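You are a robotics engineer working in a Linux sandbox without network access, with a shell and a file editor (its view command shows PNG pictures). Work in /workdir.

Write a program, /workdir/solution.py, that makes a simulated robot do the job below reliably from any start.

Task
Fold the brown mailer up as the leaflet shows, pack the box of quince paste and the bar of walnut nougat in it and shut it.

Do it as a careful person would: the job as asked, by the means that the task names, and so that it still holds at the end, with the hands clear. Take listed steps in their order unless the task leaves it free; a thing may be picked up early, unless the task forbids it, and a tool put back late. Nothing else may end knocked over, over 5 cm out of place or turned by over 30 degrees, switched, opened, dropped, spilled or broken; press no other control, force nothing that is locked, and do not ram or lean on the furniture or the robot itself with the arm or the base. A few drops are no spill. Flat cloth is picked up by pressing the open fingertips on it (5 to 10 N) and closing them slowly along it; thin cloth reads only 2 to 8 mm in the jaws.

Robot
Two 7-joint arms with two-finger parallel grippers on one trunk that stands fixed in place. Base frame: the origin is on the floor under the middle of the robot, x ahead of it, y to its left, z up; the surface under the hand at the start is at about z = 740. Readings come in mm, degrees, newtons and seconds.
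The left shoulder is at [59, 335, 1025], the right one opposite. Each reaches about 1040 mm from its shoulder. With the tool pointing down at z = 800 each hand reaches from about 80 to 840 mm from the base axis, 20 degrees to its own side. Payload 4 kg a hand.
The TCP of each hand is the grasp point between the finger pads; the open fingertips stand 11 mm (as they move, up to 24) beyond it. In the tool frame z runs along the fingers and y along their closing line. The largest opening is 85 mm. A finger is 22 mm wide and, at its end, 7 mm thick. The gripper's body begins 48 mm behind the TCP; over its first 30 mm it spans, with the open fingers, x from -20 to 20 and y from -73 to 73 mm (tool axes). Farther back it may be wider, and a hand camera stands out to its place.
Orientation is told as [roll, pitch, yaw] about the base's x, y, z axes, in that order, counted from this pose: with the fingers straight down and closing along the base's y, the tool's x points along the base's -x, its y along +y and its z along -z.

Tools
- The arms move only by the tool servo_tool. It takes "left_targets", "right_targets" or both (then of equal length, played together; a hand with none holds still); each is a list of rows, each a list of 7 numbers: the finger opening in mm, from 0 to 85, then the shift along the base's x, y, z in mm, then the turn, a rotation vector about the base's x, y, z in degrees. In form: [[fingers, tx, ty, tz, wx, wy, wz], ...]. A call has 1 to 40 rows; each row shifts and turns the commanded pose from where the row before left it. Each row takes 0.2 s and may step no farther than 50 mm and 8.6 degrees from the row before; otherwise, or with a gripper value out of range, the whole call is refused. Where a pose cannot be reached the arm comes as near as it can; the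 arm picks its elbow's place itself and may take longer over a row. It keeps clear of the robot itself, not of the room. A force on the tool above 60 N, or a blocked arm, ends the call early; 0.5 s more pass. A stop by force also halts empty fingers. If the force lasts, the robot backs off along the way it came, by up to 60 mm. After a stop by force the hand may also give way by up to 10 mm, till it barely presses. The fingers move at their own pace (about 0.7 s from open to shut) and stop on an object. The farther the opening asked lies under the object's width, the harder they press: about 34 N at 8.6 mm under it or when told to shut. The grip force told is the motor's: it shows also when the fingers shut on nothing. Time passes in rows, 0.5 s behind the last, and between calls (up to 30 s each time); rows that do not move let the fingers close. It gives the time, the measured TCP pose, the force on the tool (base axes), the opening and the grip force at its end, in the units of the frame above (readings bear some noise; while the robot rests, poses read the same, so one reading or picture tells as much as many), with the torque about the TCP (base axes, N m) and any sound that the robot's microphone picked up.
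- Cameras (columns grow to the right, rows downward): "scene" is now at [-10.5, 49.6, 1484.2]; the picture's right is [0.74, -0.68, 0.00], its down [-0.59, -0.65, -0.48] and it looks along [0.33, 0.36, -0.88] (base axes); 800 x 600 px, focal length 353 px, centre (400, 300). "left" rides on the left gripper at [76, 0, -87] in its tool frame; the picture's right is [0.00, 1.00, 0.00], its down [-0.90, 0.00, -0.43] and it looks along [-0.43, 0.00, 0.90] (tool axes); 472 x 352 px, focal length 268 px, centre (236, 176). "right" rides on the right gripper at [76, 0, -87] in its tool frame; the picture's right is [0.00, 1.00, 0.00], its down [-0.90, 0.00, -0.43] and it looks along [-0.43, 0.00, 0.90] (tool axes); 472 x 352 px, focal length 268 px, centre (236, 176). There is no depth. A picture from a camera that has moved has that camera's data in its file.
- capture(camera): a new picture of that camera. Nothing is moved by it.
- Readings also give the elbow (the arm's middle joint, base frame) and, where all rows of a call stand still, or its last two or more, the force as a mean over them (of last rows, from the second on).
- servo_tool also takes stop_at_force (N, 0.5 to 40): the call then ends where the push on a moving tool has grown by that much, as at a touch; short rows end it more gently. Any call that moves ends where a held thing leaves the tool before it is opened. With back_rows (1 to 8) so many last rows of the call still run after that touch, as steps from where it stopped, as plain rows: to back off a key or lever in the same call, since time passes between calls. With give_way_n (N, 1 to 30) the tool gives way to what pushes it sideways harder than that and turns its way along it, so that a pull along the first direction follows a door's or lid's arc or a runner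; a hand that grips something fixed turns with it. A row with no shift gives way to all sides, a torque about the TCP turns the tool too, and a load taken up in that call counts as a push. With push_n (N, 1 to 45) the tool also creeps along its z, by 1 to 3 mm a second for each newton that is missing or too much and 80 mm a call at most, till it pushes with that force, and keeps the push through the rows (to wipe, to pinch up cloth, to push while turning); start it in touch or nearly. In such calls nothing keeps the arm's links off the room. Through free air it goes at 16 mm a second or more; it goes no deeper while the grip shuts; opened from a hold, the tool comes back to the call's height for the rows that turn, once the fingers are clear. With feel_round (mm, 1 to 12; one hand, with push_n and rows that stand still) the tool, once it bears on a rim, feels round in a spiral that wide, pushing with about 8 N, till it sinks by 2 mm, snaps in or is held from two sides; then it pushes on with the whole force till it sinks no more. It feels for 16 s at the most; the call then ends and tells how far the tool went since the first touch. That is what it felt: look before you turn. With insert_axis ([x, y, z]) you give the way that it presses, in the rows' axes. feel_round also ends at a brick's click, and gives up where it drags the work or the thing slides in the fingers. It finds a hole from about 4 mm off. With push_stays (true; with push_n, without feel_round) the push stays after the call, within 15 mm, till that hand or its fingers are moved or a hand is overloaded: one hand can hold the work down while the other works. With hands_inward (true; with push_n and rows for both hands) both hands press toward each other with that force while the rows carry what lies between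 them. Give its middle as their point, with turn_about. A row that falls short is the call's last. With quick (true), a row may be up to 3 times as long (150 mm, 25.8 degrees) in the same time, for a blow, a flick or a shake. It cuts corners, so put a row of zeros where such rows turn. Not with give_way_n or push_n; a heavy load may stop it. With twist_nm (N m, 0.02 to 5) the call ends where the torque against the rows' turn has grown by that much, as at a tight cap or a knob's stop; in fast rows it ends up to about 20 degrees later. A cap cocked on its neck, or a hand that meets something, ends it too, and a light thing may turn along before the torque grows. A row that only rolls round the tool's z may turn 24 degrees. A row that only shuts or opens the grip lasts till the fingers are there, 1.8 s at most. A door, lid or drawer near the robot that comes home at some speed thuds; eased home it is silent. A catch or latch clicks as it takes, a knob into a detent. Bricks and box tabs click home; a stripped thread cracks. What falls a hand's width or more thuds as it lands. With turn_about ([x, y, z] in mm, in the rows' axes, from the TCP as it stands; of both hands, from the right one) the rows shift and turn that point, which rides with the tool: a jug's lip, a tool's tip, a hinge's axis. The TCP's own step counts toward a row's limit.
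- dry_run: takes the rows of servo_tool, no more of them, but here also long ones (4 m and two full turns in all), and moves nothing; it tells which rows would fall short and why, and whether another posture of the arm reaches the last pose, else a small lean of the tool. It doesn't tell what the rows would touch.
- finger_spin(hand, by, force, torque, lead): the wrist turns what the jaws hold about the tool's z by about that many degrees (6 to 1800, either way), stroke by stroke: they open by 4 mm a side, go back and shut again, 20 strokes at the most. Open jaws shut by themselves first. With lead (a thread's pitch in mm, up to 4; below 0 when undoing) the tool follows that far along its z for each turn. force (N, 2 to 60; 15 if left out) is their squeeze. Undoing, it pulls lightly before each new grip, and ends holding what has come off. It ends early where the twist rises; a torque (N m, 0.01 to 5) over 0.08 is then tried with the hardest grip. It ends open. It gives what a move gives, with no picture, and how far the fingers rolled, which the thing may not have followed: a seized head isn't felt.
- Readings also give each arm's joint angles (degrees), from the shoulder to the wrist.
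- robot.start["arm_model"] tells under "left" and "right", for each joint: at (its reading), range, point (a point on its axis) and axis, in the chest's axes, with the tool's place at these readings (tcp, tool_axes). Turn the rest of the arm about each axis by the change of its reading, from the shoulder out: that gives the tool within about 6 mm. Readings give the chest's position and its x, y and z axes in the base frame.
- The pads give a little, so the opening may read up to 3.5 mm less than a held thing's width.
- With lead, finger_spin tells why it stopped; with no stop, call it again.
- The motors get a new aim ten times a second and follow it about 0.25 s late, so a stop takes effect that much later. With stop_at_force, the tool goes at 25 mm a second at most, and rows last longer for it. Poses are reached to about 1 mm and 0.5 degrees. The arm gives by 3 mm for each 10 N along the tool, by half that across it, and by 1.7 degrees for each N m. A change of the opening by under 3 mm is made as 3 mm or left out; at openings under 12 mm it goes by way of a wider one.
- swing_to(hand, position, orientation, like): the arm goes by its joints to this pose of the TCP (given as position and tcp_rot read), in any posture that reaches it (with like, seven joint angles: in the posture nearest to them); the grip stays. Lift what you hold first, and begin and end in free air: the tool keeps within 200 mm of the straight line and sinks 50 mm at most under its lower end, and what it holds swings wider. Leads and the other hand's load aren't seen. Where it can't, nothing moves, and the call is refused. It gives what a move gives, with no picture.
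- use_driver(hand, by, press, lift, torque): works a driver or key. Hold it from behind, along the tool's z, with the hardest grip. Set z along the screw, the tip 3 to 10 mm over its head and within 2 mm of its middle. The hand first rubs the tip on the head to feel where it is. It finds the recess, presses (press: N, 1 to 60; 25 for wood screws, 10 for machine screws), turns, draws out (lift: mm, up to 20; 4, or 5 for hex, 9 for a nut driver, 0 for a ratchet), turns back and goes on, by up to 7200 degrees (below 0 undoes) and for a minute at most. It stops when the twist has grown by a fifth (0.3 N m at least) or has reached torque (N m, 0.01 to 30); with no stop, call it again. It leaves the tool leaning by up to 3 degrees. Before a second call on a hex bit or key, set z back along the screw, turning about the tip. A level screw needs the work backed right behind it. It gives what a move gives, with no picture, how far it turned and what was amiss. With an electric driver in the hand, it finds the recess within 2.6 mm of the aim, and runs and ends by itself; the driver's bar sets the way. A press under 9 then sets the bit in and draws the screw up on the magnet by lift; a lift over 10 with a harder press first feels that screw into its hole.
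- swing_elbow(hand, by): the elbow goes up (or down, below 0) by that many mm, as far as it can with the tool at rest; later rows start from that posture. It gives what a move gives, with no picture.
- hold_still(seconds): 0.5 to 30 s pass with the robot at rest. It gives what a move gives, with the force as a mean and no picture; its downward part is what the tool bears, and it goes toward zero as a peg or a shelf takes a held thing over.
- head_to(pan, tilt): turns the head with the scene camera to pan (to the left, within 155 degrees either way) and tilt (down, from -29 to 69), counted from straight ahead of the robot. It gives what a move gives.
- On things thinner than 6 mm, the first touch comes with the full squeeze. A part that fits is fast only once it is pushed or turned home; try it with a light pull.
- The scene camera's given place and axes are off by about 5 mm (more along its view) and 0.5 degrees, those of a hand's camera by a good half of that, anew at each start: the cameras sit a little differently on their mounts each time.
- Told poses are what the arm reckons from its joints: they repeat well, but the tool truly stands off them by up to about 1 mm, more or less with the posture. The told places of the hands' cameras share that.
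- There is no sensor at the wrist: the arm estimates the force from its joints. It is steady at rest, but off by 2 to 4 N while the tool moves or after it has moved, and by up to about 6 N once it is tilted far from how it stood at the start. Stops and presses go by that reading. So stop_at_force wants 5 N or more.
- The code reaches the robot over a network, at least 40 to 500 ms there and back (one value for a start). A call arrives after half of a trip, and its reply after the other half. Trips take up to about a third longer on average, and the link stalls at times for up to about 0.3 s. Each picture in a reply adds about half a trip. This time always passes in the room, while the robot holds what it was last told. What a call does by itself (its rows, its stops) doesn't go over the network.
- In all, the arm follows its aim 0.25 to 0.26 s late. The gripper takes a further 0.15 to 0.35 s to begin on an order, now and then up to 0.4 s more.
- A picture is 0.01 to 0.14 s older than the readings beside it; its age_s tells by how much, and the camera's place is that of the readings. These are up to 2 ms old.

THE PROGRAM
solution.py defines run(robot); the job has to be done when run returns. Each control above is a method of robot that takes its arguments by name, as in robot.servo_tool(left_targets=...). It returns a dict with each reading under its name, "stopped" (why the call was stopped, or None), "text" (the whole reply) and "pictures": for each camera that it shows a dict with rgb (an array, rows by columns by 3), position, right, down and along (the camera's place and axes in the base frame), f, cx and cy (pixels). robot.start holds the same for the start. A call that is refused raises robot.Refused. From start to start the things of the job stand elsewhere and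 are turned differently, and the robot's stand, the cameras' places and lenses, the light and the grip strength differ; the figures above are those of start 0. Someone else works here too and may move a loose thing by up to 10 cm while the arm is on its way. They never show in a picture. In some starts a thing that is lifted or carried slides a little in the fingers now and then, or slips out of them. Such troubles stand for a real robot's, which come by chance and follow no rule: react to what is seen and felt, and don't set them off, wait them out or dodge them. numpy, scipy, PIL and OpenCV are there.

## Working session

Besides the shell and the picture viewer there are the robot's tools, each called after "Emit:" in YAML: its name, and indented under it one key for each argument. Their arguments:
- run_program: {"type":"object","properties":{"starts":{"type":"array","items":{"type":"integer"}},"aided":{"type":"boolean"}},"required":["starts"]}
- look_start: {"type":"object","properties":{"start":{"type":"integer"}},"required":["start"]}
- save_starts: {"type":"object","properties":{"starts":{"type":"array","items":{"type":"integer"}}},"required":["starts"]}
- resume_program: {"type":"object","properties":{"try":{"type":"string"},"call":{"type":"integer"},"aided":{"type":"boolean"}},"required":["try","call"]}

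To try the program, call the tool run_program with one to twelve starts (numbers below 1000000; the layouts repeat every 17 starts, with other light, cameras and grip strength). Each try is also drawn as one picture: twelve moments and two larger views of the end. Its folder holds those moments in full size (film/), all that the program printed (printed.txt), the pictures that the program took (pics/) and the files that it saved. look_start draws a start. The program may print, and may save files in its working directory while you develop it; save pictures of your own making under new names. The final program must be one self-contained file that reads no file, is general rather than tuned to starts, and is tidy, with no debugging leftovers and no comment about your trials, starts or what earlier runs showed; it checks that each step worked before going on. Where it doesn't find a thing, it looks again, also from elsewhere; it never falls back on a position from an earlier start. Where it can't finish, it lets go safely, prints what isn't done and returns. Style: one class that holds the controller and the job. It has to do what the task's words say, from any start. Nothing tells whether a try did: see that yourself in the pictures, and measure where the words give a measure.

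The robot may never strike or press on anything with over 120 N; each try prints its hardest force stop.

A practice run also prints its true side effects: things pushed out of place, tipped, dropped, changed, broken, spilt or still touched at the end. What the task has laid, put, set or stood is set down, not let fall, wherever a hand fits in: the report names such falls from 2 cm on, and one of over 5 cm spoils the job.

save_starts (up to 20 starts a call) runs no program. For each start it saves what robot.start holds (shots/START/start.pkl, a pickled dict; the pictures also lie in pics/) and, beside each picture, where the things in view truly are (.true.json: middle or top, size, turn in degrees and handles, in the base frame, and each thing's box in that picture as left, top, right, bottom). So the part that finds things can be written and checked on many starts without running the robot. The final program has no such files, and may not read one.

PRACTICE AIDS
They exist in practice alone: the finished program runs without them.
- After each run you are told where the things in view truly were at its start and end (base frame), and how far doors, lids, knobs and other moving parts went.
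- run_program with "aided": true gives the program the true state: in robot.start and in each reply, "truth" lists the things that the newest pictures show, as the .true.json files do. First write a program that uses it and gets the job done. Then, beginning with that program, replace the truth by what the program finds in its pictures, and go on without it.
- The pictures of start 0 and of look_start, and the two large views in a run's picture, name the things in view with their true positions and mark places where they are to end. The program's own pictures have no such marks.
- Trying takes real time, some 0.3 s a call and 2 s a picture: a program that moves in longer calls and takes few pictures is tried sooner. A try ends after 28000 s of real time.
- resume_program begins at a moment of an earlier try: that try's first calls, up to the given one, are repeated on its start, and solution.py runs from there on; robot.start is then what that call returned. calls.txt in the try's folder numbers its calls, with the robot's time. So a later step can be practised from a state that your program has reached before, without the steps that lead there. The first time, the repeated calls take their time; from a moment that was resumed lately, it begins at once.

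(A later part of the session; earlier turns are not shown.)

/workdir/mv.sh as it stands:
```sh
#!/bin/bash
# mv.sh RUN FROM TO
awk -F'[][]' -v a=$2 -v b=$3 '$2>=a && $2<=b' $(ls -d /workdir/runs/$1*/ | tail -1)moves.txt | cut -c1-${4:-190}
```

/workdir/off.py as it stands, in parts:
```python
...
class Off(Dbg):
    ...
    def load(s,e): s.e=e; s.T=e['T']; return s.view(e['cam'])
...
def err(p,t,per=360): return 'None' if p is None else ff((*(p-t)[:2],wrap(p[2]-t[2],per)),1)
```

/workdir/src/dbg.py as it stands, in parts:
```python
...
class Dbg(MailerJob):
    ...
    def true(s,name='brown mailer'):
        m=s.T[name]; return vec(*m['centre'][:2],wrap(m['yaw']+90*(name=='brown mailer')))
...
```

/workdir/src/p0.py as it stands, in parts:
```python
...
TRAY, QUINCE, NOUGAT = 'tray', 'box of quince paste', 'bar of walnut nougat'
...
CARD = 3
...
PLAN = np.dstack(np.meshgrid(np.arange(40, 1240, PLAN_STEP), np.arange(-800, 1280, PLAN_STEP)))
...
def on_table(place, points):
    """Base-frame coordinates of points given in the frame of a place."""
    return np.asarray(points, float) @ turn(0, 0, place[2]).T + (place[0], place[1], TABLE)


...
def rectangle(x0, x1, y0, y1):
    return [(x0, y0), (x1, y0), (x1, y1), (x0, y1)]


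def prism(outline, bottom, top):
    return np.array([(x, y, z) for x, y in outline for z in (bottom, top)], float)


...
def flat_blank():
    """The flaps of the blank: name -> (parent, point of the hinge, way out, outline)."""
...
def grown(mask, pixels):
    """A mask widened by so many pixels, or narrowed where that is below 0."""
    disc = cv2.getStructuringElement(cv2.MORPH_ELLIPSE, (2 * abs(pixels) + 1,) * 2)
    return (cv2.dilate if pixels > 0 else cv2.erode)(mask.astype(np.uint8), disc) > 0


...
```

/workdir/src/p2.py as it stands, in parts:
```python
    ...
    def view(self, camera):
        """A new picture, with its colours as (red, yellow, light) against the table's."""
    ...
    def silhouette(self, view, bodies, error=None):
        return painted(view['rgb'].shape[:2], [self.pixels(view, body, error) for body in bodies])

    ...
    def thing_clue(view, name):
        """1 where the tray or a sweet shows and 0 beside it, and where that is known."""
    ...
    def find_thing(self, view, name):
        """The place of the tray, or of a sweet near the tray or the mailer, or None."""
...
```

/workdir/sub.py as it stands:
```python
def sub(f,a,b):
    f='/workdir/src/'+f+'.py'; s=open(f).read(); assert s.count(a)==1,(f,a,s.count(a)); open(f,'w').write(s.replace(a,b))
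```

```bash
cd /workdir && ls runs | tail -8; ls runs/097_start8 runs/097_start5; ./mv.sh 097_start8 190 275 210
```

```text
095_start3
095_start4
096_start3
096_start4
097_start0
097_start2
097_start5
097_start8
runs/097_start5:
calls.txt
film.png
log.pkl
moves.txt
printed.txt
solution.py
state.pkl

runs/097_start8:
calls.txt
film.png
log.pkl
moves.txt
printed.txt
solution.py
state.pkl
[190] latch_side_wall:1024 r(28.1,-94.4,34.9) F(2,-0,2) g28.5/1.4 | d(0,1,0) B91 rbe90 lbe81 rfe90 lfe81 rO90 rT98 rI54 lW-11
[190] latch_side_wall:1024 r(28.1,-94.4,34.9) F(2,-0,2) g28.5/1.4 | d(0,1,0) B91 rbe90 lbe81 rfe90 lfe81 rO90 rT98 rI54 lW-11
[191] latch_side_wall:1025 r(28.3,-90.5,29.5) F(0,-0,14) g21.8/21.3 | d(0,1,0) B91 rbe90 lbe81 rfe89 lfe81 rO89 rT92 rI71 lW-11
[193] latch_side_wall:1027 l(2.9,98.4,169.9) F(-0,-4,0) g19.5/0.0 | d(0,2,0) B84 F84 rbe89 rfe89 lfe81 rO89 rT86 rI80 L-31
[193] latch_side_wall:1027 l(2.9,98.4,169.9) F(-0,-4,0) g19.5/0.0 | d(0,2,0) B84 F84 rbe89 rfe89 lfe81 rO89 rT86 rI80 L-31
[194] latch_side_wall:1029 r(28.3,-88.7,29.9) F(-1,1,15) g17.9/20.2 | d(0,2,0) B83 F83 rbe89 rfe89 lfe81 rO89 rT80 rI89 L-31
[195] latch_side_wall:1033 r(28.3,-88.6,30.0) F(-2,-2,23) g17.6/19.5 | d(0,2,0) B83 F83 rbe90 rfe90 lfe81 rO89 rT79 rI90 L-31
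[196] latch_side_wall:1033 r(28.3,-88.6,29.9) F(-3,-3,30) g17.6/19.7 | d(0,2,0) B83 F83 rbe90 rfe90 lfe81 rO89 rT78 rI91 L-31
[197] latch_side_wall:1033 r(28.6,-88.7,28.0) F(-1,-1,33) g17.6/19.5 | d(0,2,0) B83 F83 rbe89 rfe89 lfe81 rO89 rT78 rI92 L-31
[198] latch_side_wall:1033 r(28.2,-89.0,20.0) F(7,3,21) g16.0/17.1 | d(0,3,0) B82 F83 rbe89 rfe89 lfe81 rO89 rT73 rI100 L-31
[199] latch_side_wall:1033 r(27.7,-89.3,18.3) F(-7,-5,39) g15.6/14.9 | d(-1,3,0) B82 F82 rbe89 rfe89 lfe81 rO89 rT72 rI101 L-31
[200] latch_side_wall:1037 r(27.3,-89.0,16.7) F(1,3,34) g12.9/0.0 | d(-2,5,1) B82 F82 rbe90 rfe90 lfe81 rO90 rT70 rI109 L-31
[201] latch_side_wall:1037 r(27.6,-87.8,16.0) F(-0,1,36) g10.1/13.1 | d(-1,7,1) B83 F83 rbe90 rfe90 lfe81 rO90 rT76 rI104 L-31
[202] latch_side_wall:1037 r(27.3,-87.1,15.1) F(1,3,34) g12.9/0.1 | d(-2,7,2) B83 F83 rbe90 rfe90 lfe81 rO90 rT85 rI95 L-31 heard: click, click
[203] latch_side_wall:1039 r(27.3,-86.1,14.6) F(-1,-0,40) g12.9/0.1 | d(-2,7,2) B84 F84 rbe90 rfe90 lfe81 rO90 rT90 rI91 L-31
[204] latch_side_wall:1042 r(29.0,-104.3,31.7) F(1,0,-1) g30.0/0.0 | d(-1,-0,1) B87 F88 rbe90 rfe90 rO90 rT92 rI88 L-31
[205] latch_side_wall:1043 r(28.7,-105.3,130.6) F(1,-0,-0) g30.0/0.0 | d(-1,-0,1) B87 F88 rbe90 rfe90 rO90 rT92 rI88 L-31
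[206] park_right:338 r(28.4,-104.7,130.2) F(1,-0,-0) g30.0/0.1 | d(-1,-0,1) B87 F88 rbe90 rfe90 rO90 rT92 rI88 L-31
[207] park_right:339 r(31.7,-255.1,130.5) F(1,0,-1) g30.0/0.2 | d(-1,-0,1) B87 rbe90 lfe81 rO90 rT92 rI88 L-31
[208] park_right:340 r(31.2,-254.6,310.4) F(0,-0,-1) g30.0/0.1 | d(-1,-0,1) B87 F88 lfe81 rT92 L-31
[209] swing r(-75.9,-731.6,309.4) F(0,-0,-1) g30.0/0.1 | d(-1,-0,1) B87 F88 lfe81 rT92 L-31(-103,11,-85,100,11,80,126)
[210] park_right:340 r(-76.1,-731.8,310.5) F(-0,0,-0) g0.0/18.5 | d(-1,-0,1) B87 F88 lfe81 rT92 L-31
[211] look:581 l(3.2,99.2,299.9) F(-0,-1,0) g19.5/0.0 | d(-1,-0,1) B87 lfe81 L-31
[212] swing l(10.3,-24.9,286.4) F(-0,-0,-0) g19.5/0.1 | d(-1,-0,1) B87 L-31(-36,32,-83,92,32,85,42)
[213] look:581 l(9.4,-25.3,300.0) F(0,-1,-1) g85.0/0.1 | d(-1,-0,1) B87 L-31
[214] check | d(-4.2,-0.8,-1.0) L-31 T1 SEEN L-23 T16
[214] ---- lock the left wall
[215] fold_side_wall:1066 l(0.0,300.5,269.8) F(-0,-1,1) g0.0/18.0 | d(-4,-1,-1) B87 lfe81 L-31
[216] swing r(-0.1,-89.4,310.4) F(0,-0,-0) g0.0/18.3 | d(-4,-1,-1) B87 L-31(49,48,-18,29,14,104,123)
[217] hold_wall:1050 r(-0.1,-90.1,108.5) F(1,-1,-0) g30.0/0.0 | d(-4,-1,-1) B87 lfe81 L-31
[218] hold_wall:1051 r(0.4,-90.1,28.9) F(0,-0,0) g30.0/0.2 | d(-4,-1,-1) B87 lfe81 L-31
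[219] hold_wall:1052 r(0.5,-90.0,29.2) F(0,-0,-1) g9.8/22.6 | d(-5,0,0) B87 lfe81 L-31
[220] hold_wall:1057 r(0.7,-90.4,29.2) F(-1,0,0) g9.8/21.9 | d(-5,0,0) B87 lfe81 L-31
[221] hold_wall:1058 r(0.9,-89.3,29.0) F(-8,-8,30) g9.8/22.8 | d(-4,0,0) B87 lfe81 L-31
[222] swing l(-0.9,239.8,270.9) F(1,-0,0) g0.0/18.2 | d(-5,1,0) B87 lfe81 L-31(-59,46,-84,80,45,93,160)
[223] fold_side_wall:1068 l(0.9,239.9,139.4) F(-2,-1,-0) g0.0/18.5 | d(-5,1,0) B87 L-31
[224] lift_edge:822 l(0.7,237.7,9.5) F(-0,-2,1) g0.0/18.8 | d(-5,1,0) B87 L-31
[225] lift_edge:824 l(1.1,238.8,-0.2) F(-0,-1,6) g0.0/18.8 | d(-5,1,0) B87 L-31
[226] lift_edge:828 l(1.8,226.8,-0.5) F(0,13,6) g0.0/18.3 | d(-5,1,0) B87 L-31
[226] edge | d(-5,1,0) B87 L-31(-0.2,133.6,10.6)
[227] lift_edge:833 l(0.7,206.2,46.7) F(-2,8,8) g0.0/18.3 | d(-5,1,0) B87 lT12 lI36
[228] crease_side_wall:972 l(1.3,236.3,19.7) F(0,-2,-0) g0.0/18.2 | d(-5,1,0) B87 lI14 L-31
[229] crease_side_wall:973 l(0.9,234.9,3.3) F(-1,-2,1) g0.0/18.8 | d(-5,1,0) B87 lI14 L-31
[230] crease_side_wall:974 l(1.2,168.8,43.4) F(-2,2,0) g0.0/18.3 | d(-5,1,0) B87 lfe81 lO19 lT15 lI42
[231] crease_side_wall:976 l(0.9,79.2,89.6) F(1,2,1) g34.3/0.0 | d(-5,1,0) lbe90 lfe90 lO90 lT10 lI28
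[232] crease_side_wall:978 l(1.2,59.4,76.1) F(-0,-1,4) g45.2/0.5 | d(-5,1,0) lbe90 lfe90 lO90 lT32
[233] crease_side_wall:981 l(1.3,62.9,63.1) F(-1,-0,3) g41.0/0.2 | d(-5,1,0) lbe90 lfe90 lO90 lT58 lI47
[234] crease_side_wall:983 l(1.0,76.8,167.8) F(-1,-1,-0) g60.5/0.0 | d(-5,1,0) B87 lT27 lI23 L-31
[235] latch_side_wall:1020 l(29.2,136.8,31.3) F(1,-0,0) g56.6/0.2 | d(-5,1,0) lbe85 lfe86 lO57 lT37 lI29
[236] latch_side_wall:1022 l(29.2,94.4,53.8) F(-1,-0,1) g56.6/0.5 | d(-5,1,0) B87 lbe90 lfe90 lO90 lT47 lI36
[237] latch_side_wall:1023 l(29.5,95.0,53.1) F(1,1,0) g35.9/2.1 | d(-5,1,0) B87 lbe90 lfe90 lO90 lT71
[239] latch_side_wall:1024 l(27.4,95.2,35.3) F(-3,1,4) g31.2/1.5 | d(-4,1,0) B87 lbe90 lfe90 lO90 lT99
[239] latch_side_wall:1024 l(27.4,95.2,35.3) F(-3,1,4) g31.2/1.5 | d(-4,1,0) B87 lbe90 lfe90 lO90 lT99
[240] latch_side_wall:1025 l(27.6,92.2,31.7) F(-8,-2,25) g22.6/21.1 | d(-4,1,0) B87 lbe89 lfe89 lO89 lT98 lI64
[241] latch_side_wall:1029 l(27.7,89.9,31.8) F(-8,-6,29) g22.6/21.3 | d(-4,1,0) B87 lbe89 lfe89 lO89 lT97 lI65
[242] latch_side_wall:1033 l(27.7,89.9,31.6) F(-2,-1,35) g22.2/20.1 | d(-4,1,0) B87 lbe89 lfe89 lO89 lT96 lI65
[243] latch_side_wall:1033 l(27.8,89.8,30.6) F(-1,-1,41) g22.6/21.6 | d(-4,1,0) B87 lbe89 lfe89 lO89 lT96 lI66
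[244] latch_side_wall:1037 l(27.5,90.9,28.8) F(-3,1,42) g21.4/23.1 | d(-5,2,0) B87 lbe89 lfe89 lO89 lT88 lI77
[245] latch_side_wall:1037 l(27.4,90.9,28.5) F(1,0,42) g21.1/23.0 | d(-5,2,0) B87 lbe90 lfe90 lO89 lT87 lI78
[246] latch_side_wall:1037 l(27.5,90.8,27.9) F(-1,0,42) g21.1/22.3 | d(-5,2,0) B87 lbe90 lfe90 lO89 lT86 lI79
[247] latch_side_wall:1037 l(27.3,90.7,27.2) F(1,0,42) g21.1/22.2 | d(-5,2,0) B87 lbe90 lfe90 lO90 lT85 lI80
[248] latch_side_wall:1037 l(27.3,90.6,25.3) F(0,-1,41) g21.4/22.8 | d(-5,2,0) B87 lbe90 lfe90 lO90 lT84 lI82
[249] latch_side_wall:1042 l(27.6,105.6,31.7) F(-1,0,-1) g30.4/0.6 | d(-4,2,0) B87 lbe89 lfe89 lO89 lT81 lI83
[250] latch_side_wall:1043 l(28.0,105.7,129.8) F(-2,-3,-1) g30.0/0.1 | d(-4,2,0) B87 lbe85 lT56
[251] let_go:347 r(2.2,-88.5,27.7) F(-1,-1,12) g9.8/22.7 | d(-4,2,0) B87 lbe85 lT56
[252] let_go:347 r(2.1,-88.5,27.7) F(1,1,6) g9.8/21.7 | d(-4,2,0) B87 lbe85 lT56
[253] let_go:347 r(0.7,-89.6,27.9) F(0,1,3) g9.8/22.7 | d(-6,1,0) B87 lbe85 lT56
[254] let_go:349 r(-0.0,-91.3,25.3) F(-1,-0,1) g26.5/0.0 | d(-6,-0,0) B87 lbe85 lT56
[255] let_go:350 r(-0.6,-91.3,150.1) F(0,0,-1) g26.5/0.0 | d(-6,-0,0) lbe85 lfe85 lO51 lT56 L-31
[256] park_right:338 r(-0.3,-91.1,150.4) F(0,0,-0) g26.5/0.1 | d(-6,-0,0) lbe85 lfe85 lO51 lT56 L-31
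[257] park_right:339 r(0.2,-240.5,149.7) F(-0,-0,-1) g26.5/0.1 | d(-6,-0,0) B87 lbe85 lfe85 lO51 lT56 L-31
[258] park_right:340 r(-0.1,-240.3,310.8) F(1,0,-0) g26.5/0.0 | d(-6,-0,0) B87 lbe85 lfe85 lO51 lT56 L-31
[259] swing r(-165.9,-719.9,310.2) F(0,1,1) g26.5/0.0 | d(-6,-0,0) B87 lbe85 lfe85 lO51 lT56 L-31(-103,11,-85,100,11,80,127)
[260] park_right:340 r(-165.8,-720.2,310.0) F(0,1,1) g0.0/18.9 | d(-6,-0,0) B87 lbe85 lfe85 lO51 lT56 L-31
[261] look:581 l(27.9,105.4,300.0) F(-1,-0,1) g30.0/0.1 | d(-6,-0,0) B87 lbe85 lfe85 lO51 lT56 L-31
[262] swing l(10.6,34.8,286.5) F(-2,-1,-1) g30.0/0.0 | d(-6,-0,0) B87 lbe85 lfe85 lO51 lT56 L-31(-32,36,-71,80,34,88,53)
[263] look:581 l(9.7,35.7,300.7) F(-3,-0,-1) g85.0/0.0 | d(-6,-0,0) B87 lbe85 lfe85 lO51 lT56 L-31
[264] check | d(-7.3,47.5,4.9) B87 F88 lO51 L-31 SEEN lO46 F85 B120 L-42
[264] ---- lock the left wall
[265] fold_side_wall:1066 l(-0.3,300.4,269.8) F(-0,-0,-1) g0.0/17.8 | d(-7,48,5) B87 F88 lbe85 lfe85 lO51 lT56 L-31
[266] swing r(-0.4,-88.8,308.6) F(1,0,-1) g0.0/18.4 | d(-7,48,5) lO51 lT56 L-31(41,47,-17,31,12,103,125)
[267] hold_wall:1050 r(0.8,-89.9,110.6) F(-0,-1,2) g30.0/0.1 | d(-7,48,5) B87 F88 L-31
[268] hold_wall:1051 r(0.3,-90.7,31.0) F(-0,-0,0) g30.0/0.0 | d(-7,48,5) B87 F88 lbe85 lfe85 L-31
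[269] hold_wall:1052 r(0.4,-90.6,31.0) F(-0,-0,0) g0.0/19.0 | d(-7,48,5) B87 F88 lbe85 lfe85 L-31
[270] let_go:350 l(-0.4,299.7,270.3) F(-1,-0,0) g0.0/18.3 | d(-7,48,5) B87 F88 lbe85 lfe85 L-31
[271] let_go:350 r(0.4,-91.0,149.1) F(0,0,1) g0.0/18.6 | d(-7,48,5) B87 F88 L-31
[272] withdraw:358 l(-0.4,299.7,270.3) F(-1,-1,-1) g0.0/18.7 | d(-7,48,5) B87 F88 L-31
[273] park_right:338 r(0.1,-90.9,149.9) F(0,0,0) g0.0/18.9 | d(-7,48,5) B87 F88 L-31
[274] park_right:339 r(12.2,-240.2,150.1) F(-0,1,-1) g0.0/18.2 | d(-7,48,5) lbe85 lO51 lT56
[275] park_right:340 r(12.9,-240.3,309.5) F(-1,1,-0) g0.0/18.4 | d(-7,48,5) lbe85 lfe85 lO51 lT56 L-31
```

```bash
cd /workdir && ./mv.sh 097_start5 262 330 170; cat off.py w13.py mont.py sub.py
```

```text
[262] take:1138 l(-124.3,-261.5,9.8) F(-2,0,-2) g74.8/1.8 | d(-1,2,-0) 
[262] squeeze | d(-1,2,-0) (0.9,74.8,1.8)
[263] take:1146 l(-124.3,-261.7,39.4) F(-1,-2,-2) g74.8/1.1 | d(-1,2,-0) 
[264] put_in:1173 l(-20.7,-170.3,91.1) F(-4,1,-3) g74.8/1.9 | d(-1,2,-0) 
[265] put_in:1176 l(25.8,7.9,33.7) F(-1,-0,-2) g74.8/1.0 | d(-1,2,-0) 
[266] set_down:1159 l(25.8,7.6,4.6) F(-1,0,1) g74.8/1.6 | d(-0,2,-0)  !!stopped in row 17 (left hand): the force on the tool changed by as much as was asked; the 
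[267] set_down:1162 l(26.8,8.1,4.8) F(-2,-1,-1) g84.8/0.1 | d(-0,2,-0) 
[268] set_down:1163 l(25.9,8.2,94.2) F(-0,-1,-2) g84.8/0.1 | d(-0,2,-0) 
[269] look:581 l(25.6,7.8,280.5) F(-1,-0,-3) g84.8/0.0 | d(-0,2,-0) 
[270] swing l(-0.1,-19.8,276.4) F(-1,0,-3) g84.8/0.2 | d(-0,2,-0) (-26,38,-74,83,36,85,43)
[271] look:581 l(-0.1,-19.9,280.1) F(-2,-0,-2) g84.8/0.1 | d(-0,2,-0) 
[272] check | d(0.5,1.8,-0.1) L-22 SEEN L-24
[273] swing l(45.4,8.5,279.8) F(-2,-0,-2) g84.8/0.0 | d(1,2,-0) (-24,38,-64,76,34,86,-37)
[274] look:581 l(45.1,8.1,270.6) F(-0,1,0) g84.8/0.0 | d(1,2,-0) 
[275] quince paste err(-2.0,-4.2,-3.5) at(30,9,12) tilt0
[276] look:581 l(20.1,-260.8,269.0) F(0,0,-2) g84.8/0.0 | d(1,2,-0) 
[277] walnut nougat err(-0.7,-0.6,0.1) at(2,-260,13) tilt0
[277] ---- pack the bar of walnut nougat
[278] take:1125 l(1.9,-261.1,105.1) F(-0,-1,-2) g84.8/0.1 | d(1,2,-0) 
[279] walnut nougat err(-1.2,-0.4,-0.1) at(2,-260,13) tilt0
[280] take:1133 l(1.2,-260.8,80.0) F(-2,1,-1) g51.6/0.0 | d(1,2,-0) 
[281] take:1134 l(0.5,-260.5,9.8) F(1,0,0) g51.6/0.0 | d(1,2,-0) 
[282] take:1138 l(1.0,-260.8,10.1) F(-1,-1,-1) g31.6/2.6 | d(1,2,-0) 
[282] squeeze | d(1,2,-0) (0.9,31.6,2.6)
[283] take:1146 l(1.1,-260.5,40.1) F(1,-0,-3) g31.6/2.5 | d(1,2,-0) 
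[284] put_in:1173 l(-20.0,-169.4,92.1) F(-1,1,-2) g31.6/3.4 | d(1,2,-0) 
[285] put_in:1176 l(-21.3,-21.4,35.4) F(-1,-1,-2) g31.6/3.6 | d(1,2,-0) 
[286] set_down:1159 l(-22.3,-22.1,12.0) F(-0,-1,-4) g32.0/3.7 | d(1,2,-0)  !!stopped in row 15 (left hand): the force on the tool changed by as much as was asked; the 
[287] set_down:1162 l(-22.0,-22.2,12.9) F(-0,1,0) g40.8/0.0 | d(3,2,1) 
[288] set_down:1163 l(-22.3,-21.7,101.3) F(-1,1,-1) g40.8/0.1 | d(3,2,1) 
[289] look:581 l(-0.2,-19.9,280.3) F(-2,-0,-2) g85.2/0.0 | d(3,2,1) 
[290] check | d(-4.7,2.4,0.2) L-22 SEEN L-22
[291] swing l(38.2,4.2,279.4) F(-2,-0,-4) g85.2/0.0 | d(-5,2,0) (-23,38,-64,75,34,86,-37)
[292] look:581 l(37.4,5.3,270.7) F(-1,0,0) g85.2/0.0 | d(-5,2,0) 
[294] look:581 l(64.7,4.4,379.4) F(-0,-0,-3) g85.2/0.1 | d(-5,2,0) 
[296] swing l(-45.7,362.0,392.1) F(-0,1,-2) g85.2/0.0 | d(-5,2,0) (-64,33,-63,59,30,103,-77)
[297] locate:692 l(-46.6,361.9,340.9) F(-1,0,-1) g0.0/26.8 | d(-5,2,0) 
[298] ---- pack the bar of walnut nougat
[299] swing l(-29.5,-21.2,340.0) F(2,-0,-3) g0.0/26.1 | d(-5,2,0) (-25,35,-76,72,34,97,-49)
[300] take:1125 l(-29.8,-20.9,103.7) F(-1,1,-1) g85.2/0.0 | d(-5,2,0) 
[302] let_go:350 l(-29.5,-21.2,150.7) F(-0,0,-1) g85.2/0.1 | d(-5,2,0) 
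[303] let_go:350 r(-180.8,-716.3,309.3) F(-1,1,-1) g0.0/26.7 | d(-5,2,0) 
[304] withdraw:358 l(-29.6,-20.8,269.8) F(-2,0,-2) g85.2/0.0 | d(-5,2,0) 
[305] look:581 l(-30.0,-21.4,280.3) F(-3,0,-1) g85.2/0.0 | d(-5,2,0) 
[306] swing l(-0.1,-20.1,266.7) F(1,-0,-0) g85.2/0.0 | d(-5,2,0) (-25,38,-72,82,36,86,43)
[307] look:581 l(-0.0,-20.0,280.3) F(1,-2,-0) g85.2/0.0 | d(-5,2,0) 
[308] check | d(-3.7,2.3,0.3) L-22 SEEN L-22
[309] swing l(38.9,4.4,279.7) F(-2,-2,-2) g85.2/0.1 | d(-4,2,0) (-23,38,-64,76,34,86,-37)
[310] look:581 l(38.9,4.3,269.6) F(-3,1,-2) g85.2/0.2 | d(-4,2,0) 
[312] look:581 l(66.4,4.8,380.7) F(-2,-0,-2) g85.2/0.0 | d(-4,2,0) 
[314] swing l(-45.3,362.2,393.8) F(3,1,-3) g85.2/0.1 | d(-4,2,0) (-64,33,-63,59,30,103,-77)
[315] locate:692 l(-45.4,361.2,339.9) F(-1,0,-2) g16.8/1.6 | d(-4,2,0) 
[316] ---- pack the bar of walnut nougat
[317] swing l(-28.5,-21.1,338.6) F(-0,1,0) g0.0/27.4 | d(-4,2,0) (-25,35,-77,73,34,96,-49)
[318] take:1125 l(-28.0,-21.2,105.7) F(-0,1,-1) g85.2/0.0 | d(-4,2,0) 
[320] let_go:350 l(-27.7,-21.4,149.5) F(1,-0,-3) g85.2/0.0 | d(-4,2,0) 
[321] let_go:350 r(-179.0,-716.7,309.3) F(1,1,-1) g0.0/26.9 | d(-4,2,0) 
[322] withdraw:358 l(-28.7,-21.6,270.4) F(-2,0,-4) g85.2/0.1 | d(-4,2,0) 
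[323] swing l(-0.1,-20.0,267.0) F(-0,-0,-3) g85.2/0.0 | d(-4,2,0) (-26,38,-73,82,36,86,43)
[324] look:581 l(0.1,-20.1,280.0) F(-2,0,-1) g85.2/0.1 | d(-4,2,0) 
[325] check | d(-3.9,2.0,0.4) L-22 SEEN L-22
[326] swing l(38.9,4.4,279.1) F(-3,1,-1) g85.2/0.0 | d(-4,2,0) (-23,38,-64,76,34,86,-37)
[327] look:581 l(38.6,4.3,270.2) F(-0,0,-1) g85.2/0.0 | d(-4,2,0) 
[329] look:581 l(65.9,4.4,380.3) F(-1,0,-3) g85.2/0.0 | d(-4,2,0) 
"""offline harness"""
import pickle,glob,sys,time,numpy as np
exec(''.join(open(f).read() for f in sorted(glob.glob('src/p[0-9].py'))+['src/dbg.py']))
class Off(Dbg):
    def __init__(s): s.camera_error=np.zeros(6); s.place=np.zeros(3); s.bends=dict.fromkeys(FLAPS,0.); s.notes=[]
    def call(s,control,**kw): return {'pictures':{s.e['cam']:s.e['pic']}}
    def load(s,e): s.e=e; s.T=e['T']; return s.view(e['cam'])
    def note(s,*a): s.notes.append(a[1])
def err(p,t,per=360): return 'None' if p is None else ff((*(p-t)[:2],wrap(p[2]-t[2],per)),1)
from off import *
from PIL import Image
c=Off(); tiles=[]
run=sys.argv[1]; L=pickle.load(open(f'runs/{run}/log.pkl','rb'))
for e in L:
    if e['n'] not in map(int,sys.argv[2:]): continue
    v=c.load(e); c.camera_error=e['err']; tint,known=c.tint(v)
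    tb={k:(c.T['brown mailer '+k]['now'] if 'brown mailer '+k in e['seen'] else e['bends'][k]) for k in FLAPS}
    sil=c.silhouette(v,mailer_panels(c.true(),tb))>0.5
    g=(np.clip(tint/CARD_TINT,-0.5,1.5)+0.5)/2*255; im=np.dstack([g,g,g]); im[~known]=(0,0,120); im[sil&~grown(sil,-1)]=(255,0,0)
    tiles.append(np.vstack([255*(np.asarray(v['rgb'])/255)**0.7,im]))
Image.fromarray(np.hstack(tiles).astype(np.uint8)).save('pics/a.png')
"""mont.py RUNGLOB [slice] [cols]: montage of logged pictures"""
import sys,glob,pickle,numpy as np
from PIL import Image,ImageDraw
g=sys.argv[1]
if g=='l': g=sorted(glob.glob('runs/*/'))[-1][5:8]
L=[]
for d in sorted(glob.glob(f'runs/{g}*/log.pkl')): L+=[(d.split('/')[1],e) for e in eval("pickle.load(open(d,'rb'))["+(sys.argv[2] if len(sys.argv)>2 else ':')+"]")]
w,h=472,352; cols=min(int(sys.argv[3]) if len(sys.argv)>3 else 4,len(L)); W=Image.new('RGB',(w*cols,h*((len(L)+cols-1)//cols)))
for i,(d,e) in enumerate(L):
    im=Image.fromarray(np.asarray(e['pic']['rgb'],np.uint8)).resize((w,h)).point(lambda v:int(255*(v/255)**0.7)); ImageDraw.Draw(im).text((4,4),f"{d} {e['n']}",fill=(0,255,255))
    W.paste(im,((i%cols)*w,(i//cols)*h))
W.save('pics/a.png'); print(len(L))
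def sub(f,a,b):
    f='/workdir/src/'+f+'.py'; s=open(f).read(); assert s.count(a)==1,(f,a,s.count(a)); open(f,'w').write(s.replace(a,b))
```

```bash
cd /workdir && python - <<'P'
import pickle
L=pickle.load(open('runs/097_start5/log.pkl','rb'))
print([(i,e['n'],e['cam']) for i,e in enumerate(L)])
L=pickle.load(open('runs/097_start8/log.pkl','rb'))
print([(i,e['n'],e['cam']) for i,e in enumerate(L)])
P
cat > w14.py <<'P'
from off import *
from PIL import Image
c=Off(); tiles=[]
run=sys.argv[1]; L=pickle.load(open(f'runs/{run}/log.pkl','rb'))
for e in L:
    if e['n'] not in map(int,sys.argv[2:]): continue
    v=c.load(e); c.camera_error=e['err']; col=[255*(np.asarray(v['rgb'])/255)**0.7]
    for name in (QUINCE,NOUGAT):
        ev,known=c.thing_clue(v,name); im=np.dstack([ev*255.]*3); im[~known]=(0,0,120); col.append(im)
    tiles.append(np.vstack([cv2.resize(x.astype(np.float32),(472,352)) for x in col]))
Image.fromarray(np.hstack(tiles).astype(np.uint8)).save('pics/a.png')
P
python w14.py 097_start5 272 290 293 301
```

```text
[(0, 6, 'scene'), (1, 8, 'left'), (2, 10, 'left'), (3, 18, 'left'), (4, 27, 'left'), (5, 29, 'left'), (6, 32, 'left'), (7, 36, 'left'), (8, 58, 'left'), (9, 93, 'left'), (10, 114, 'left'), (11, 135, 'left'), (12, 191, 'left'), (13, 239, 'left'), (14, 242, 'left'), (15, 252, 'left'), (16, 254, 'left'), (17, 256, 'left'), (18, 259, 'left'), (19, 272, 'left'), (20, 275, 'left'), (21, 277, 'left'), (22, 279, 'left'), (23, 290, 'left'), (24, 293, 'left'), (25, 295, 'left'), (26, 298, 'scene'), (27, 301, 'left'), (28, 308, 'left'), (29, 311, 'left'), (30, 313, 'left'), (31, 316, 'scene'), (32, 319, 'left'), (33, 325, 'left'), (34, 328, 'left'), (35, 330, 'left'), (36, 333, 'scene'), (37, 336, 'left'), (38, 342, 'left'), (39, 345, 'left'), (40, 347, 'left'),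 (41, 350, 'scene')]
[(0, 8, 'scene'), (1, 10, 'left'), (2, 12, 'left'), (3, 15, 'left'), (4, 23, 'left'), (5, 31, 'left'), (6, 40, 'left'), (7, 49, 'left'), (8, 51, 'left'), (9, 54, 'left'), (10, 58, 'left'), (11, 80, 'left'), (12, 116, 'left'), (13, 137, 'left'), (14, 158, 'left'), (15, 214, 'left'), (16, 264, 'left'), (17, 279, 'left'), (18, 291, 'left')]
```

View /workdir/pics/a.png

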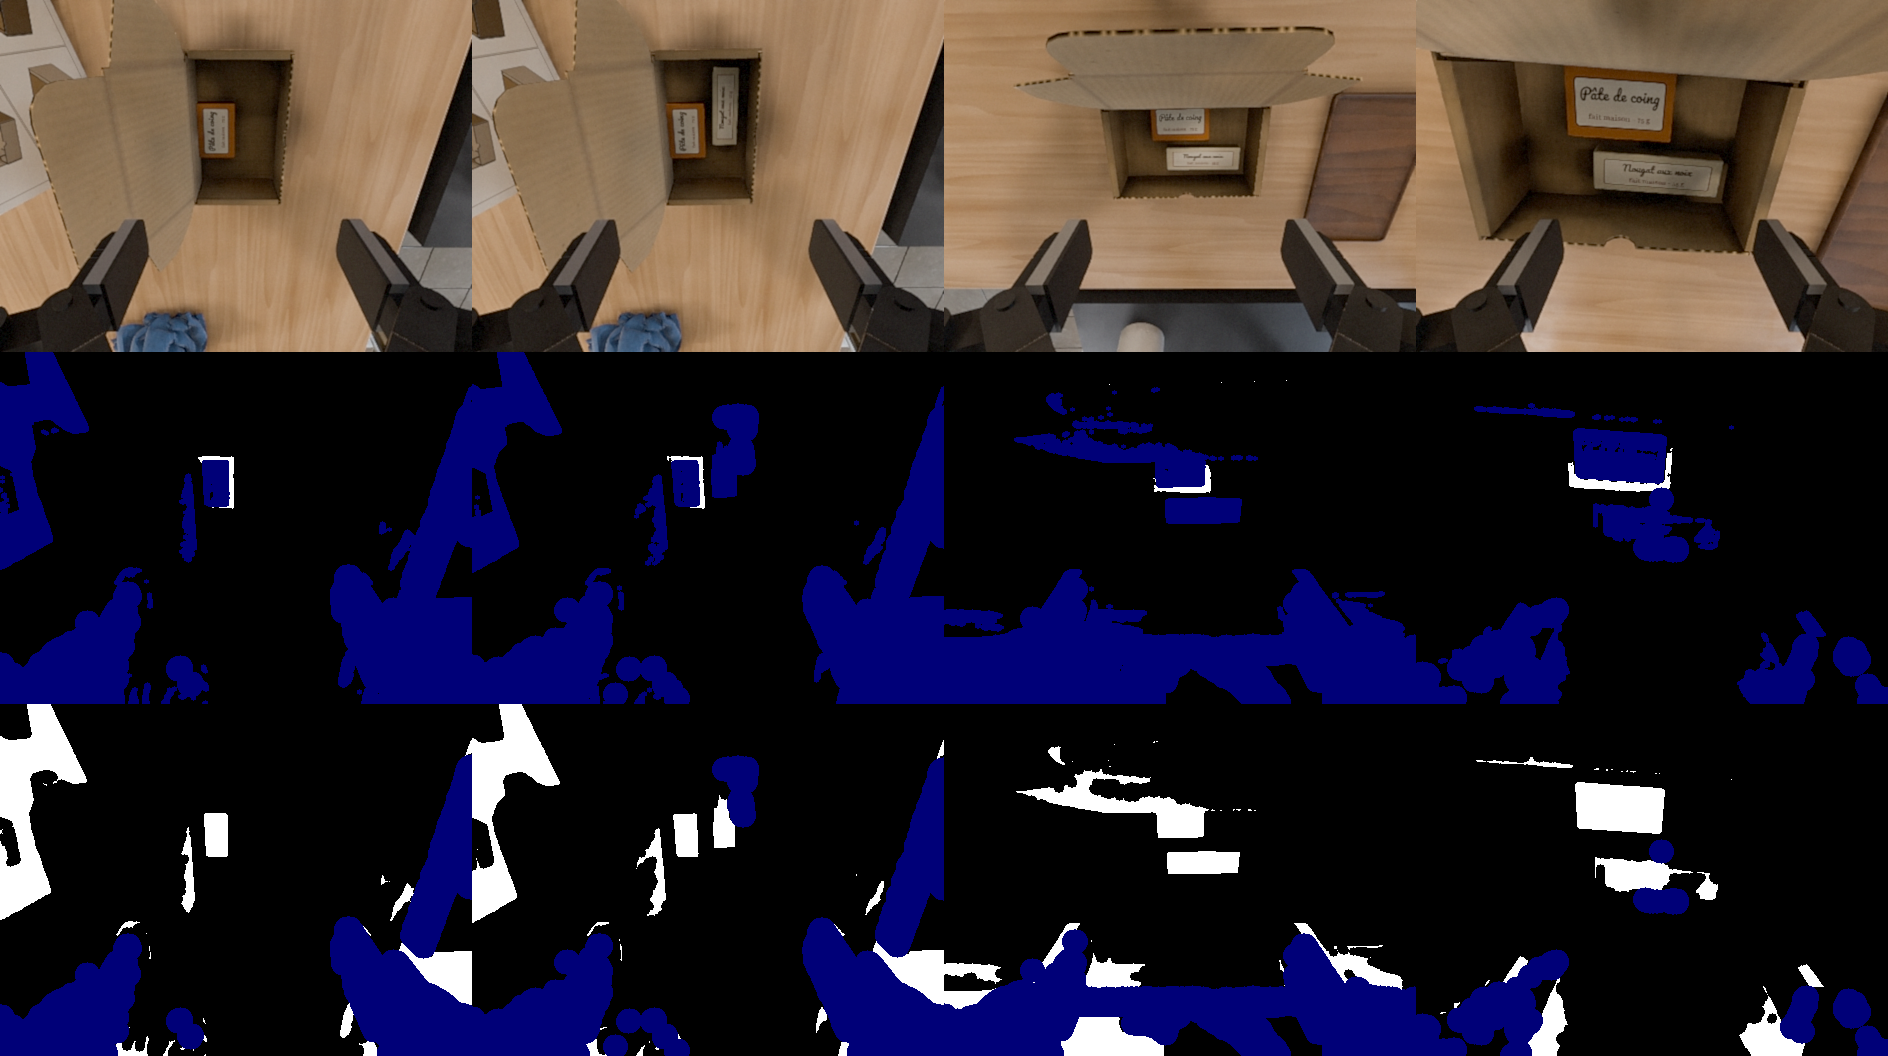

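```bash
cd /workdir && ls runs/*/log.pkl | wc -l; du -sh runs; cat > w15.py <<'P'
from off import *
c=Off()
def pc(v,m):
    return ' '.join('%s[%5.2f %5.2f %5.2f]'%(n,*np.percentile(a[m],(5,50,95))) for n,a in zip('ryl',v['colour'])) if m.sum()>10 else '-'
for f in sorted(glob.glob('runs/0[789]*/log.pkl')):
    try: L=pickle.load(open(f,'rb'))
    except Exception: continue
    k=0
    for e in L:
        if e['cam']!='left' or 'err' not in e or 'seen' not in e or NOUGAT not in e['seen'] or QUINCE not in e['seen'] or 'brown mailer' not in e['T']: continue
        c.T=e['T']; c.place=c.true()
        if np.hypot(*(c.true(NOUGAT)-c.place)[:2])>60 or c.T['brown mailer lid']['now']>0: continue
        v=c.load(e); c.camera_error=e['err']
        def top(name,l,w): return c.silhouette(v,[on_table(c.true(name),prism(rectangle(-l/2,l/2,-w/2,w/2),22,22))])>0.5
        ring=top(QUINCE,73,48)&~top(QUINCE,67,42); nou=top(NOUGAT,96,28)
        floor=(c.silhouette(v,[on_table(c.place,prism(rectangle(-52,52,-82,82),3,3))])>0.5)&~top(QUINCE,90,65)&~top(NOUGAT,115,47)
        print(f[5:-8],e['n']); print('  ring ',pc(v,ring)); print('  noug ',pc(v,nou)); print('  floor',pc(v,floor))
        break
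P
python w15.py | tail -60
```

```text
52
571M	runs
084_start45 297
  ring  r[ 0.27  0.35  0.40] y[ 0.69  1.24  2.09] l[-1.00 -0.58 -0.37]
  noug  r[-0.22 -0.17 -0.11] y[-0.27 -0.20 -0.11] l[-0.25  0.16  0.35]
  floor r[ 0.05  0.08  0.15] y[ 0.23  0.29  0.51] l[-1.85 -1.03 -0.73]
092_start4 299
  ring  r[ 0.26  0.34  0.38] y[ 0.53  1.00  1.27] l[-0.90 -0.56 -0.30]
  noug  r[-0.19 -0.16 -0.10] y[-0.24 -0.19 -0.06] l[-0.27  0.12  0.27]
  floor r[ 0.06  0.09  0.15] y[ 0.23  0.29  0.43] l[-1.68 -1.02 -0.63]
095_start4 294
  ring  r[ 0.26  0.34  0.40] y[ 0.55  1.00  1.31] l[-0.85 -0.54 -0.30]
  noug  r[-0.19 -0.16 -0.10] y[-0.23 -0.19 -0.03] l[-0.32  0.12  0.26]
  floor r[ 0.06  0.09  0.14] y[ 0.23  0.30  0.39] l[-1.54 -1.01 -0.63]
096_start3 331
  ring  r[ 0.22  0.33  0.37] y[ 0.39  0.91  1.39] l[-1.03 -0.58 -0.24]
  noug  r[-0.24 -0.19 -0.13] y[-0.29 -0.23 -0.13] l[-0.33  0.11  0.32]
  floor r[ 0.02  0.05  0.12] y[ 0.11  0.20  0.34] l[-1.82 -1.18 -0.80]
096_start4 293
  ring  r[ 0.23  0.33  0.39] y[ 0.39  0.98  1.22] l[-1.04 -0.50 -0.26]
  noug  r[-0.20 -0.16 -0.10] y[-0.24 -0.18 -0.05] l[-0.31  0.12  0.27]
  floor r[ 0.06  0.09  0.13] y[ 0.24  0.30  0.39] l[-1.51 -1.02 -0.65]
097_start0 316
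  ring  r[ 0.30  0.37  0.43] y[ 0.84  1.27  1.82] l[-0.94 -0.69 -0.41]
  noug  r[-0.21 -0.16 -0.10] y[-0.25 -0.18 -0.07] l[-0.30  0.09  0.28]
  floor r[ 0.06  0.10  0.20] y[ 0.24  0.36  0.58] l[-1.77 -1.17 -0.81]
097_start2 313
  ring  r[ 0.26  0.36  0.41] y[ 0.52  1.02  1.42] l[-1.07 -0.67 -0.33]
  noug  r[-0.20 -0.16 -0.11] y[-0.22 -0.17 -0.08] l[-0.16  0.13  0.28]
  floor r[ 0.06  0.09  0.13] y[ 0.21  0.26  0.37] l[-1.59 -1.05 -0.72]
097_start5 290
  ring  r[ 0.24  0.44  0.60] y[ 0.32  1.11  1.81] l[-2.11 -1.23 -1.06]
  noug  r[-0.19 -0.16 -0.11] y[-0.19 -0.13 -0.01] l[-1.04 -0.50 -0.20]
  floor r[ 0.08  0.17  0.29] y[-0.04  0.46  0.65] l[-3.35 -1.92 -1.32]
```

```bash
cd /workdir && for r in 097_start0 097_start2 097_start5; do echo == $r; grep -h "latch_side_wall:10\(2[4-9]\|3\|42\)" runs/$r/moves.txt | uniq | sed -E 's/latch_side_wall://; s/ (B|F|L|[lr][bf]e|[lr]W)-?[0-9]+//g' | cut -c1-110; done
```

```text
== 097_start0
[199] 1024 r(28.2,-94.2,34.7) F(0,0,2) g28.9/1.1 | d(-1,1,0) rO90 rT20 rI131
[200] 1025 r(28.6,-91.7,28.2) F(-1,1,11) g19.0/11.6 | d(-1,1,0) rO90 rT34 rI132
[201] 1027 l(-0.9,99.0,162.3) F(1,3,1) g19.0/0.1 | d(-1,1,0) rO90 rT41 rI128
[202] 1029 r(28.6,-93.7,22.2) F(0,1,5) g10.5/5.9 | d(-1,1,0) rO90 rT56 rI122
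[203] 1033 r(28.8,-93.4,20.0) F(-1,-3,11) g9.5/4.7 | d(-1,1,0) rO90 rT59 rI120
[204] 1033 r(28.9,-93.6,18.9) F(-1,-3,17) g9.2/4.3 | d(-1,1,0) rO90 rT63 rI117
[205] 1033 r(28.5,-93.6,18.0) F(-1,-2,23) g9.5/4.1 | d(-1,1,0) rO90 rT68 rI112
[206] 1033 r(28.4,-93.7,17.2) F(-1,-2,30) g9.5/4.7 | d(-1,2,0) rO90 rT72 rI108
[207] 1033 r(28.2,-93.5,16.1) F(-1,-2,36) g9.5/4.2 | d(-1,2,0) rO90 rT79 rI101
[209] 1033 r(28.6,-92.5,15.0) F(1,-3,39) g9.9/5.3 | d(-3,2,1) rO90 rT90 rI90
[210] 1037 r(28.8,-91.1,14.8) F(-0,1,39) g13.3/0.0 | d(-0,3,0) rO90 rT93 rI88
[211] 1039 r(28.8,-90.6,14.5) F(-1,-2,45) g13.3/0.1 | d(-0,3,0) rO90 rT93 rI87
[212] 1042 r(28.6,-103.6,31.8) F(-0,1,-2) g30.3/0.1 | d(-0,3,0) rO90 rT92 rI88
[246] 1024 l(27.9,94.7,33.9) F(-0,3,4) g30.9/1.0 | d(0,1,0) lO90 lT78 lI74
[247] 1025 l(27.9,93.2,27.6) F(-4,2,17) g18.7/12.7 | d(0,1,0) lO90 lT78 lI90
[248] 1029 l(28.5,95.3,25.1) F(-4,2,17) g9.5/11.4 | d(0,1,0) lO90 lT80 lI100 heard: click, click
[249] 1033 l(28.7,95.3,22.2) F(2,0,18) g9.5/11.5 | d(0,1,0) lO90 lT80 lI100
[250] 1037 l(26.3,95.7,17.1) F(-2,1,15) g12.9/0.1 | d(0,1,0) lO90 lT80 lI100
[251] 1039 l(26.0,95.8,16.1) F(-2,0,21) g12.9/0.0 | d(0,1,0) lO90 lT86 lI93
[252] 1042 l(28.5,105.4,30.4) F(1,2,1) g29.6/0.0 | d(0,1,0) lO90 lT86 lI93
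== 097_start2
[195] 1024 r(27.6,-94.1,34.3) F(-1,1,3) g30.0/0.0 | d(-2,1,-0) rO90 rT46 rI106
[196] 1025 r(27.8,-94.1,21.2) F(-0,0,2) g16.5/1.2 | d(-2,1,-0) rO90 rT49 rI124
[197] 1027 l(-0.2,98.4,160.7) F(1,-0,1) g19.6/0.1 | d(-3,-1,1) rO90 rT47 rI124
[198] 1029 r(28.1,-94.0,19.5) F(-0,-3,4) g9.2/5.4 | d(-2,1,1) rO90 rT60 rI120
[199] 1033 r(28.1,-94.0,19.1) F(-0,-1,10) g9.2/5.5 | d(-2,0,-0) rO90 rT61 rI119
[200] 1033 r(28.1,-94.4,18.4) F(-2,-3,17) g9.2/5.5 | d(-2,0,-0) rO90 rT64 rI116
[201] 1033 r(28.3,-94.5,16.1) F(-0,-1,22) g9.5/6.4 | d(-2,0,-0) rO90 rT81 rI100 heard: click, click
[202] 1037 r(26.9,-94.4,15.0) F(-0,-1,22) g13.2/0.1 | d(-3,-2,1) rO90 rT84 rI96
[203] 1039 r(26.9,-94.3,14.6) F(-0,-2,28) g13.2/0.6 | d(-3,-2,1) rO90 rT86 rI94
[204] 1042 r(27.9,-105.1,31.0) F(-1,-1,2) g30.0/0.0 | d(-3,-1,1) rO90 rT86 rI94
[238] 1024 l(28.6,94.9,35.3) F(0,2,6) g30.8/2.1 | d(-1,1,0) lO90 rT86 lT88 rI95 lI62
[239] 1025 l(28.8,92.7,31.8) F(-4,1,25) g21.6/22.8 | d(-1,1,0) lO89 rT86 lT92 rI95 lI72
[240] 1029 l(29.0,90.9,31.8) F(-5,-1,29) g20.4/32.8 | d(-1,1,0) lO89 rT86 lT87 rI95 lI78
[241] 1033 l(28.9,90.9,31.8) F(-3,-1,38) g19.9/32.2 | d(-1,1,0) lO89 rT86 lT87 rI95 lI78
[242] 1033 l(29.0,90.9,31.7) F(-4,-0,48) g19.9/32.0 | d(-1,1,0) lO89 rT86 lT85 rI95 lI80
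[243] 1037 l(27.2,93.0,19.7) F(2,1,27) g15.7/10.2 | d(-1,1,0) lO90 rT86 lT71 rI95 lI102
[244] 1037 l(27.2,96.3,19.3) F(-0,2,27) g9.5/21.3 | d(-1,1,0) lO90 rT86 lT73 rI95 lI107
[245] 1037 l(26.0,94.4,15.5) F(2,1,25) g13.2/0.0 | d(-1,2,0) lO90 rT86 lT94 rI95 lI87 heard: click, click
[246] 1039 l(25.9,94.3,15.2) F(-1,2,34) g13.7/0.1 | d(-1,2,0) lO90 rT86 lT94 rI95 lI86
[247] 1042 l(28.9,105.9,31.5) F(-1,0,2) g30.5/0.0 | d(0,2,0) lO90 rT86 lT93 rI95 lI86
== 097_start5
[166] 1024 r(28.4,-94.0,34.3) F(-0,3,-1) g30.8/0.7 | d(-2,2,-0) rO90 rT50 rI103
[167] 1025 r(27.7,-93.8,20.9) F(-0,3,-0) g14.0/0.6 | d(-2,2,-0) rO90 rT53 rI122
[169] 1027 l(1.5,99.6,170.2) F(-2,1,-1) g18.4/0.0 | d(-2,1,-0) rO90 rT52 rI122
[171] 1029 r(27.7,-93.3,19.9) F(-1,2,-0) g9.2/15.9 | d(-3,2,-0) rO90 rT59 rI120
[172] 1033 r(27.6,-93.2,19.9) F(-2,-1,9) g9.2/16.2 | d(-3,2,-0) rO90 rT60 rI120
[173] 1033 r(27.7,-93.0,19.8) F(-1,-1,17) g9.2/16.0 | d(-3,2,-0) rO90 rT60 rI120
[174] 1033 r(27.9,-92.8,19.4) F(-2,-3,25) g9.6/16.3 | d(-3,2,1) rO90 rT61 rI119
[175] 1033 r(27.9,-92.9,19.1) F(-1,-3,32) g9.6/16.5 | d(-3,3,1) rO90 rT63 rI117
[176] 1033 r(28.0,-92.9,18.8) F(-1,-3,39) g9.6/17.0 | d(-3,3,1) rO90 rT66 rI114
[177] 1037 r(26.3,-90.8,16.1) F(1,-2,36) g13.6/1.2 | d(-3,2,-0) rO90 rT70 rI107
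[178] 1037 r(26.2,-92.8,16.3) F(-1,-1,37) g9.6/19.5 | d(-3,3,1) rO90 rT73 rI107
[179] 1037 r(26.3,-90.9,15.1) F(1,2,36) g12.8/0.7 | d(-3,3,1) rO90 rT84 rI97 heard: click, click
[180] 1039 r(26.2,-90.6,14.6) F(-1,-2,42) g12.8/1.3 | d(-3,3,1) rO90 rT88 rI92
[181] 1042 r(26.2,-104.3,31.2) F(-1,1,-2) g30.0/0.0 | d(-3,2,1) rO90 rT89 rI90
[215] 1024 l(27.7,96.2,35.2) F(-0,4,1) g28.4/2.7 | d(-1,1,0) lO90 lT91 lI62
[216] 1025 l(28.3,92.5,32.1) F(-5,-1,21) g21.2/32.8 | d(-1,1,0) lO89 lT91 lI72
[217] 1029 l(28.3,90.8,32.2) F(-6,-5,24) g20.8/30.5 | d(-1,1,0) lO89 lT91 lI74
[218] 1033 l(28.3,90.8,32.1) F(-2,-1,32) g20.8/30.2 | d(-1,1,0) lO89 lT89 lI75
[219] 1033 l(28.4,90.3,32.0) F(-4,-2,43) g20.8/30.1 | d(-1,1,0) lO90 lT87 lI77
[220] 1037 l(25.8,92.9,19.5) F(1,4,20) g15.6/12.9 | d(-1,1,0) lO90 lT71 lI103
[221] 1037 l(25.9,96.0,19.6) F(-2,6,22) g9.2/24.1 | d(-1,1,0) lO90 lT70 lI110
[222] 1037 l(24.3,93.9,15.5) F(3,0,19) g13.2/0.0 | d(-1,1,0) lO90 lT92 lI88 heard: click, click
[223] 1039 l(24.3,93.6,15.4) F(-2,1,27) g13.6/0.1 | d(-1,1,0) lO90 lT92 lI88
[224] 1042 l(28.0,104.6,32.7) F(-2,-3,-1) g30.4/0.1 | d(-1,2,0) lO90 lT91 lI88
```

```bash
cd /workdir && ls -t ex | head -8; tail -n 12 ex/$(ls -t ex | sed -n 2p); python - <<'P'
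from sub import sub
sub('p2','''    @staticmethod
    def thing_clue(view, name):
        """1 where the tray or a sweet shows and 0 beside it, and where that is known."""
        red, yellow, light = view['colour']
        white = (red + yellow < -0.18) & (light > -0.45)
        orange = (red > 0.16) & (yellow + light / 2 > 0.1) & (light > -1.2)
        robot = grown((red < -0.07) & (light < -1.2), 2)
        if name == TRAY:
            known = ~grown((red < -0.11) | orange, 1) & ~robot
            return np.clip((-0.25 - light) / 0.45, 0, 1), known
        robot = grown(grown(robot, -4), 12)
        white &= ~robot
''','''    def thing_clue(self, view, name):
        """1 where the tray or a sweet shows and 0 beside it, and where that is known."""
        red, yellow, light = view['colour']
        orange = (red > 0.16) & (yellow + light / 2 > 0.1) & (light > -1.2)
        robot = grown((red < -0.07) & (light < -1.2), 2)
        if name == TRAY:
            known = ~grown((red < -0.11) | orange, 1) & ~robot
            return np.clip((-0.25 - light) / 0.45, 0, 1), known
        shade = self.silhouette(view, [on_table(self.place, BOX_INSIDE)]) > 0
        robot = grown(grown(robot & ~shade, -4), 12)
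        white = (red + yellow < np.where(shade, -0.05, -0.18)) & (light + shade > -0.45) & ~robot
        orange |= shade & (red + yellow > 1.05) & (light > -2)
''')
sub('p0','''FLAPS = flat_blank()
''','''FLAPS = flat_blank()
BOX_INSIDE = prism(rectangle(-55, 55, -85, 85), CARD, 45)
''')
P
cat > w16.py <<'P'
from off import *
c=Off()
for f in sorted(glob.glob('runs/%s*/log.pkl'%(sys.argv[1] if len(sys.argv)>1 else '0[89]'))):
    try: L=pickle.load(open(f,'rb'))
    except Exception: continue
    for e in L:
        if e['cam']!='left' or 'err' not in e or 'seen' not in e or QUINCE not in e['seen'] or 'brown mailer' not in e['T']: continue
        c.T=e['T']; c.place=e['place']; c.things={TRAY:c.true(TRAY)}; c.on_top=np.ones(PLAN.shape[:2],bool)
        if np.hypot(*(c.true(QUINCE)-c.place)[:2])>60 or c.T['brown mailer lid']['now']>0 or e['bends']['left lid wing']>0: continue
        v=c.load(e); c.camera_error=e['err']; out=''
        for name in (QUINCE,NOUGAT):
            c.notes=[]; p=c.find_thing(v,name); out+=f" | {c.notes[0]:.2f} {err(p,c.true(name),180)} {'in' if np.hypot(*(c.true(name)-c.place)[:2])<60 else 'out'}"
        print(f[5:-8],e['n'],out)
P
python w16.py
```

```text
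all.py
g2.py
g1.py
m4.py
n3.py
n2.py
n1.py
m3.py
def job(c):
    c.survey(); c.find_table_edges(); print(c.front_edge,c.right_edge); c.calibrate()
    for name in (QUINCE,NOUGAT):
        c.locate(name)
        for i in range(3):
            c.take(name); q=c.aim['left']; q2=raised(q,50)+np.eye(10)[3]*60+np.eye(10)[0]*60
            c.carry(name,q2); c.call('capture',camera='scene'); t=c.T[name]; print(c.gap('left'),c.reading['left_gripper_force'],t['tilt'],t['centre'][2]-c.aim['left'][2]); c.carry(name,q); c.set_down()
    c.withdraw()Traceback (most recent call last):
  File "/workdir/w16.py", line 8, in <module>
    c.T=e['T']; c.place=e['place']; c.things={TRAY:c.true(TRAY)}; c.on_top=np.ones(PLAN.shape[:2],bool)
                                                   ~~~~~~^^^^^^
  File "<string>", line 1450, in true
KeyError: 'tray'
```

```bash
cd /workdir && sed -i "s/or 'brown mailer' not in e\['T'\]/or not {'brown mailer','tray',NOUGAT,'brown mailer lid'}<=set(e['T'])/" w16.py && python w16.py
```

```text
(no output)
```

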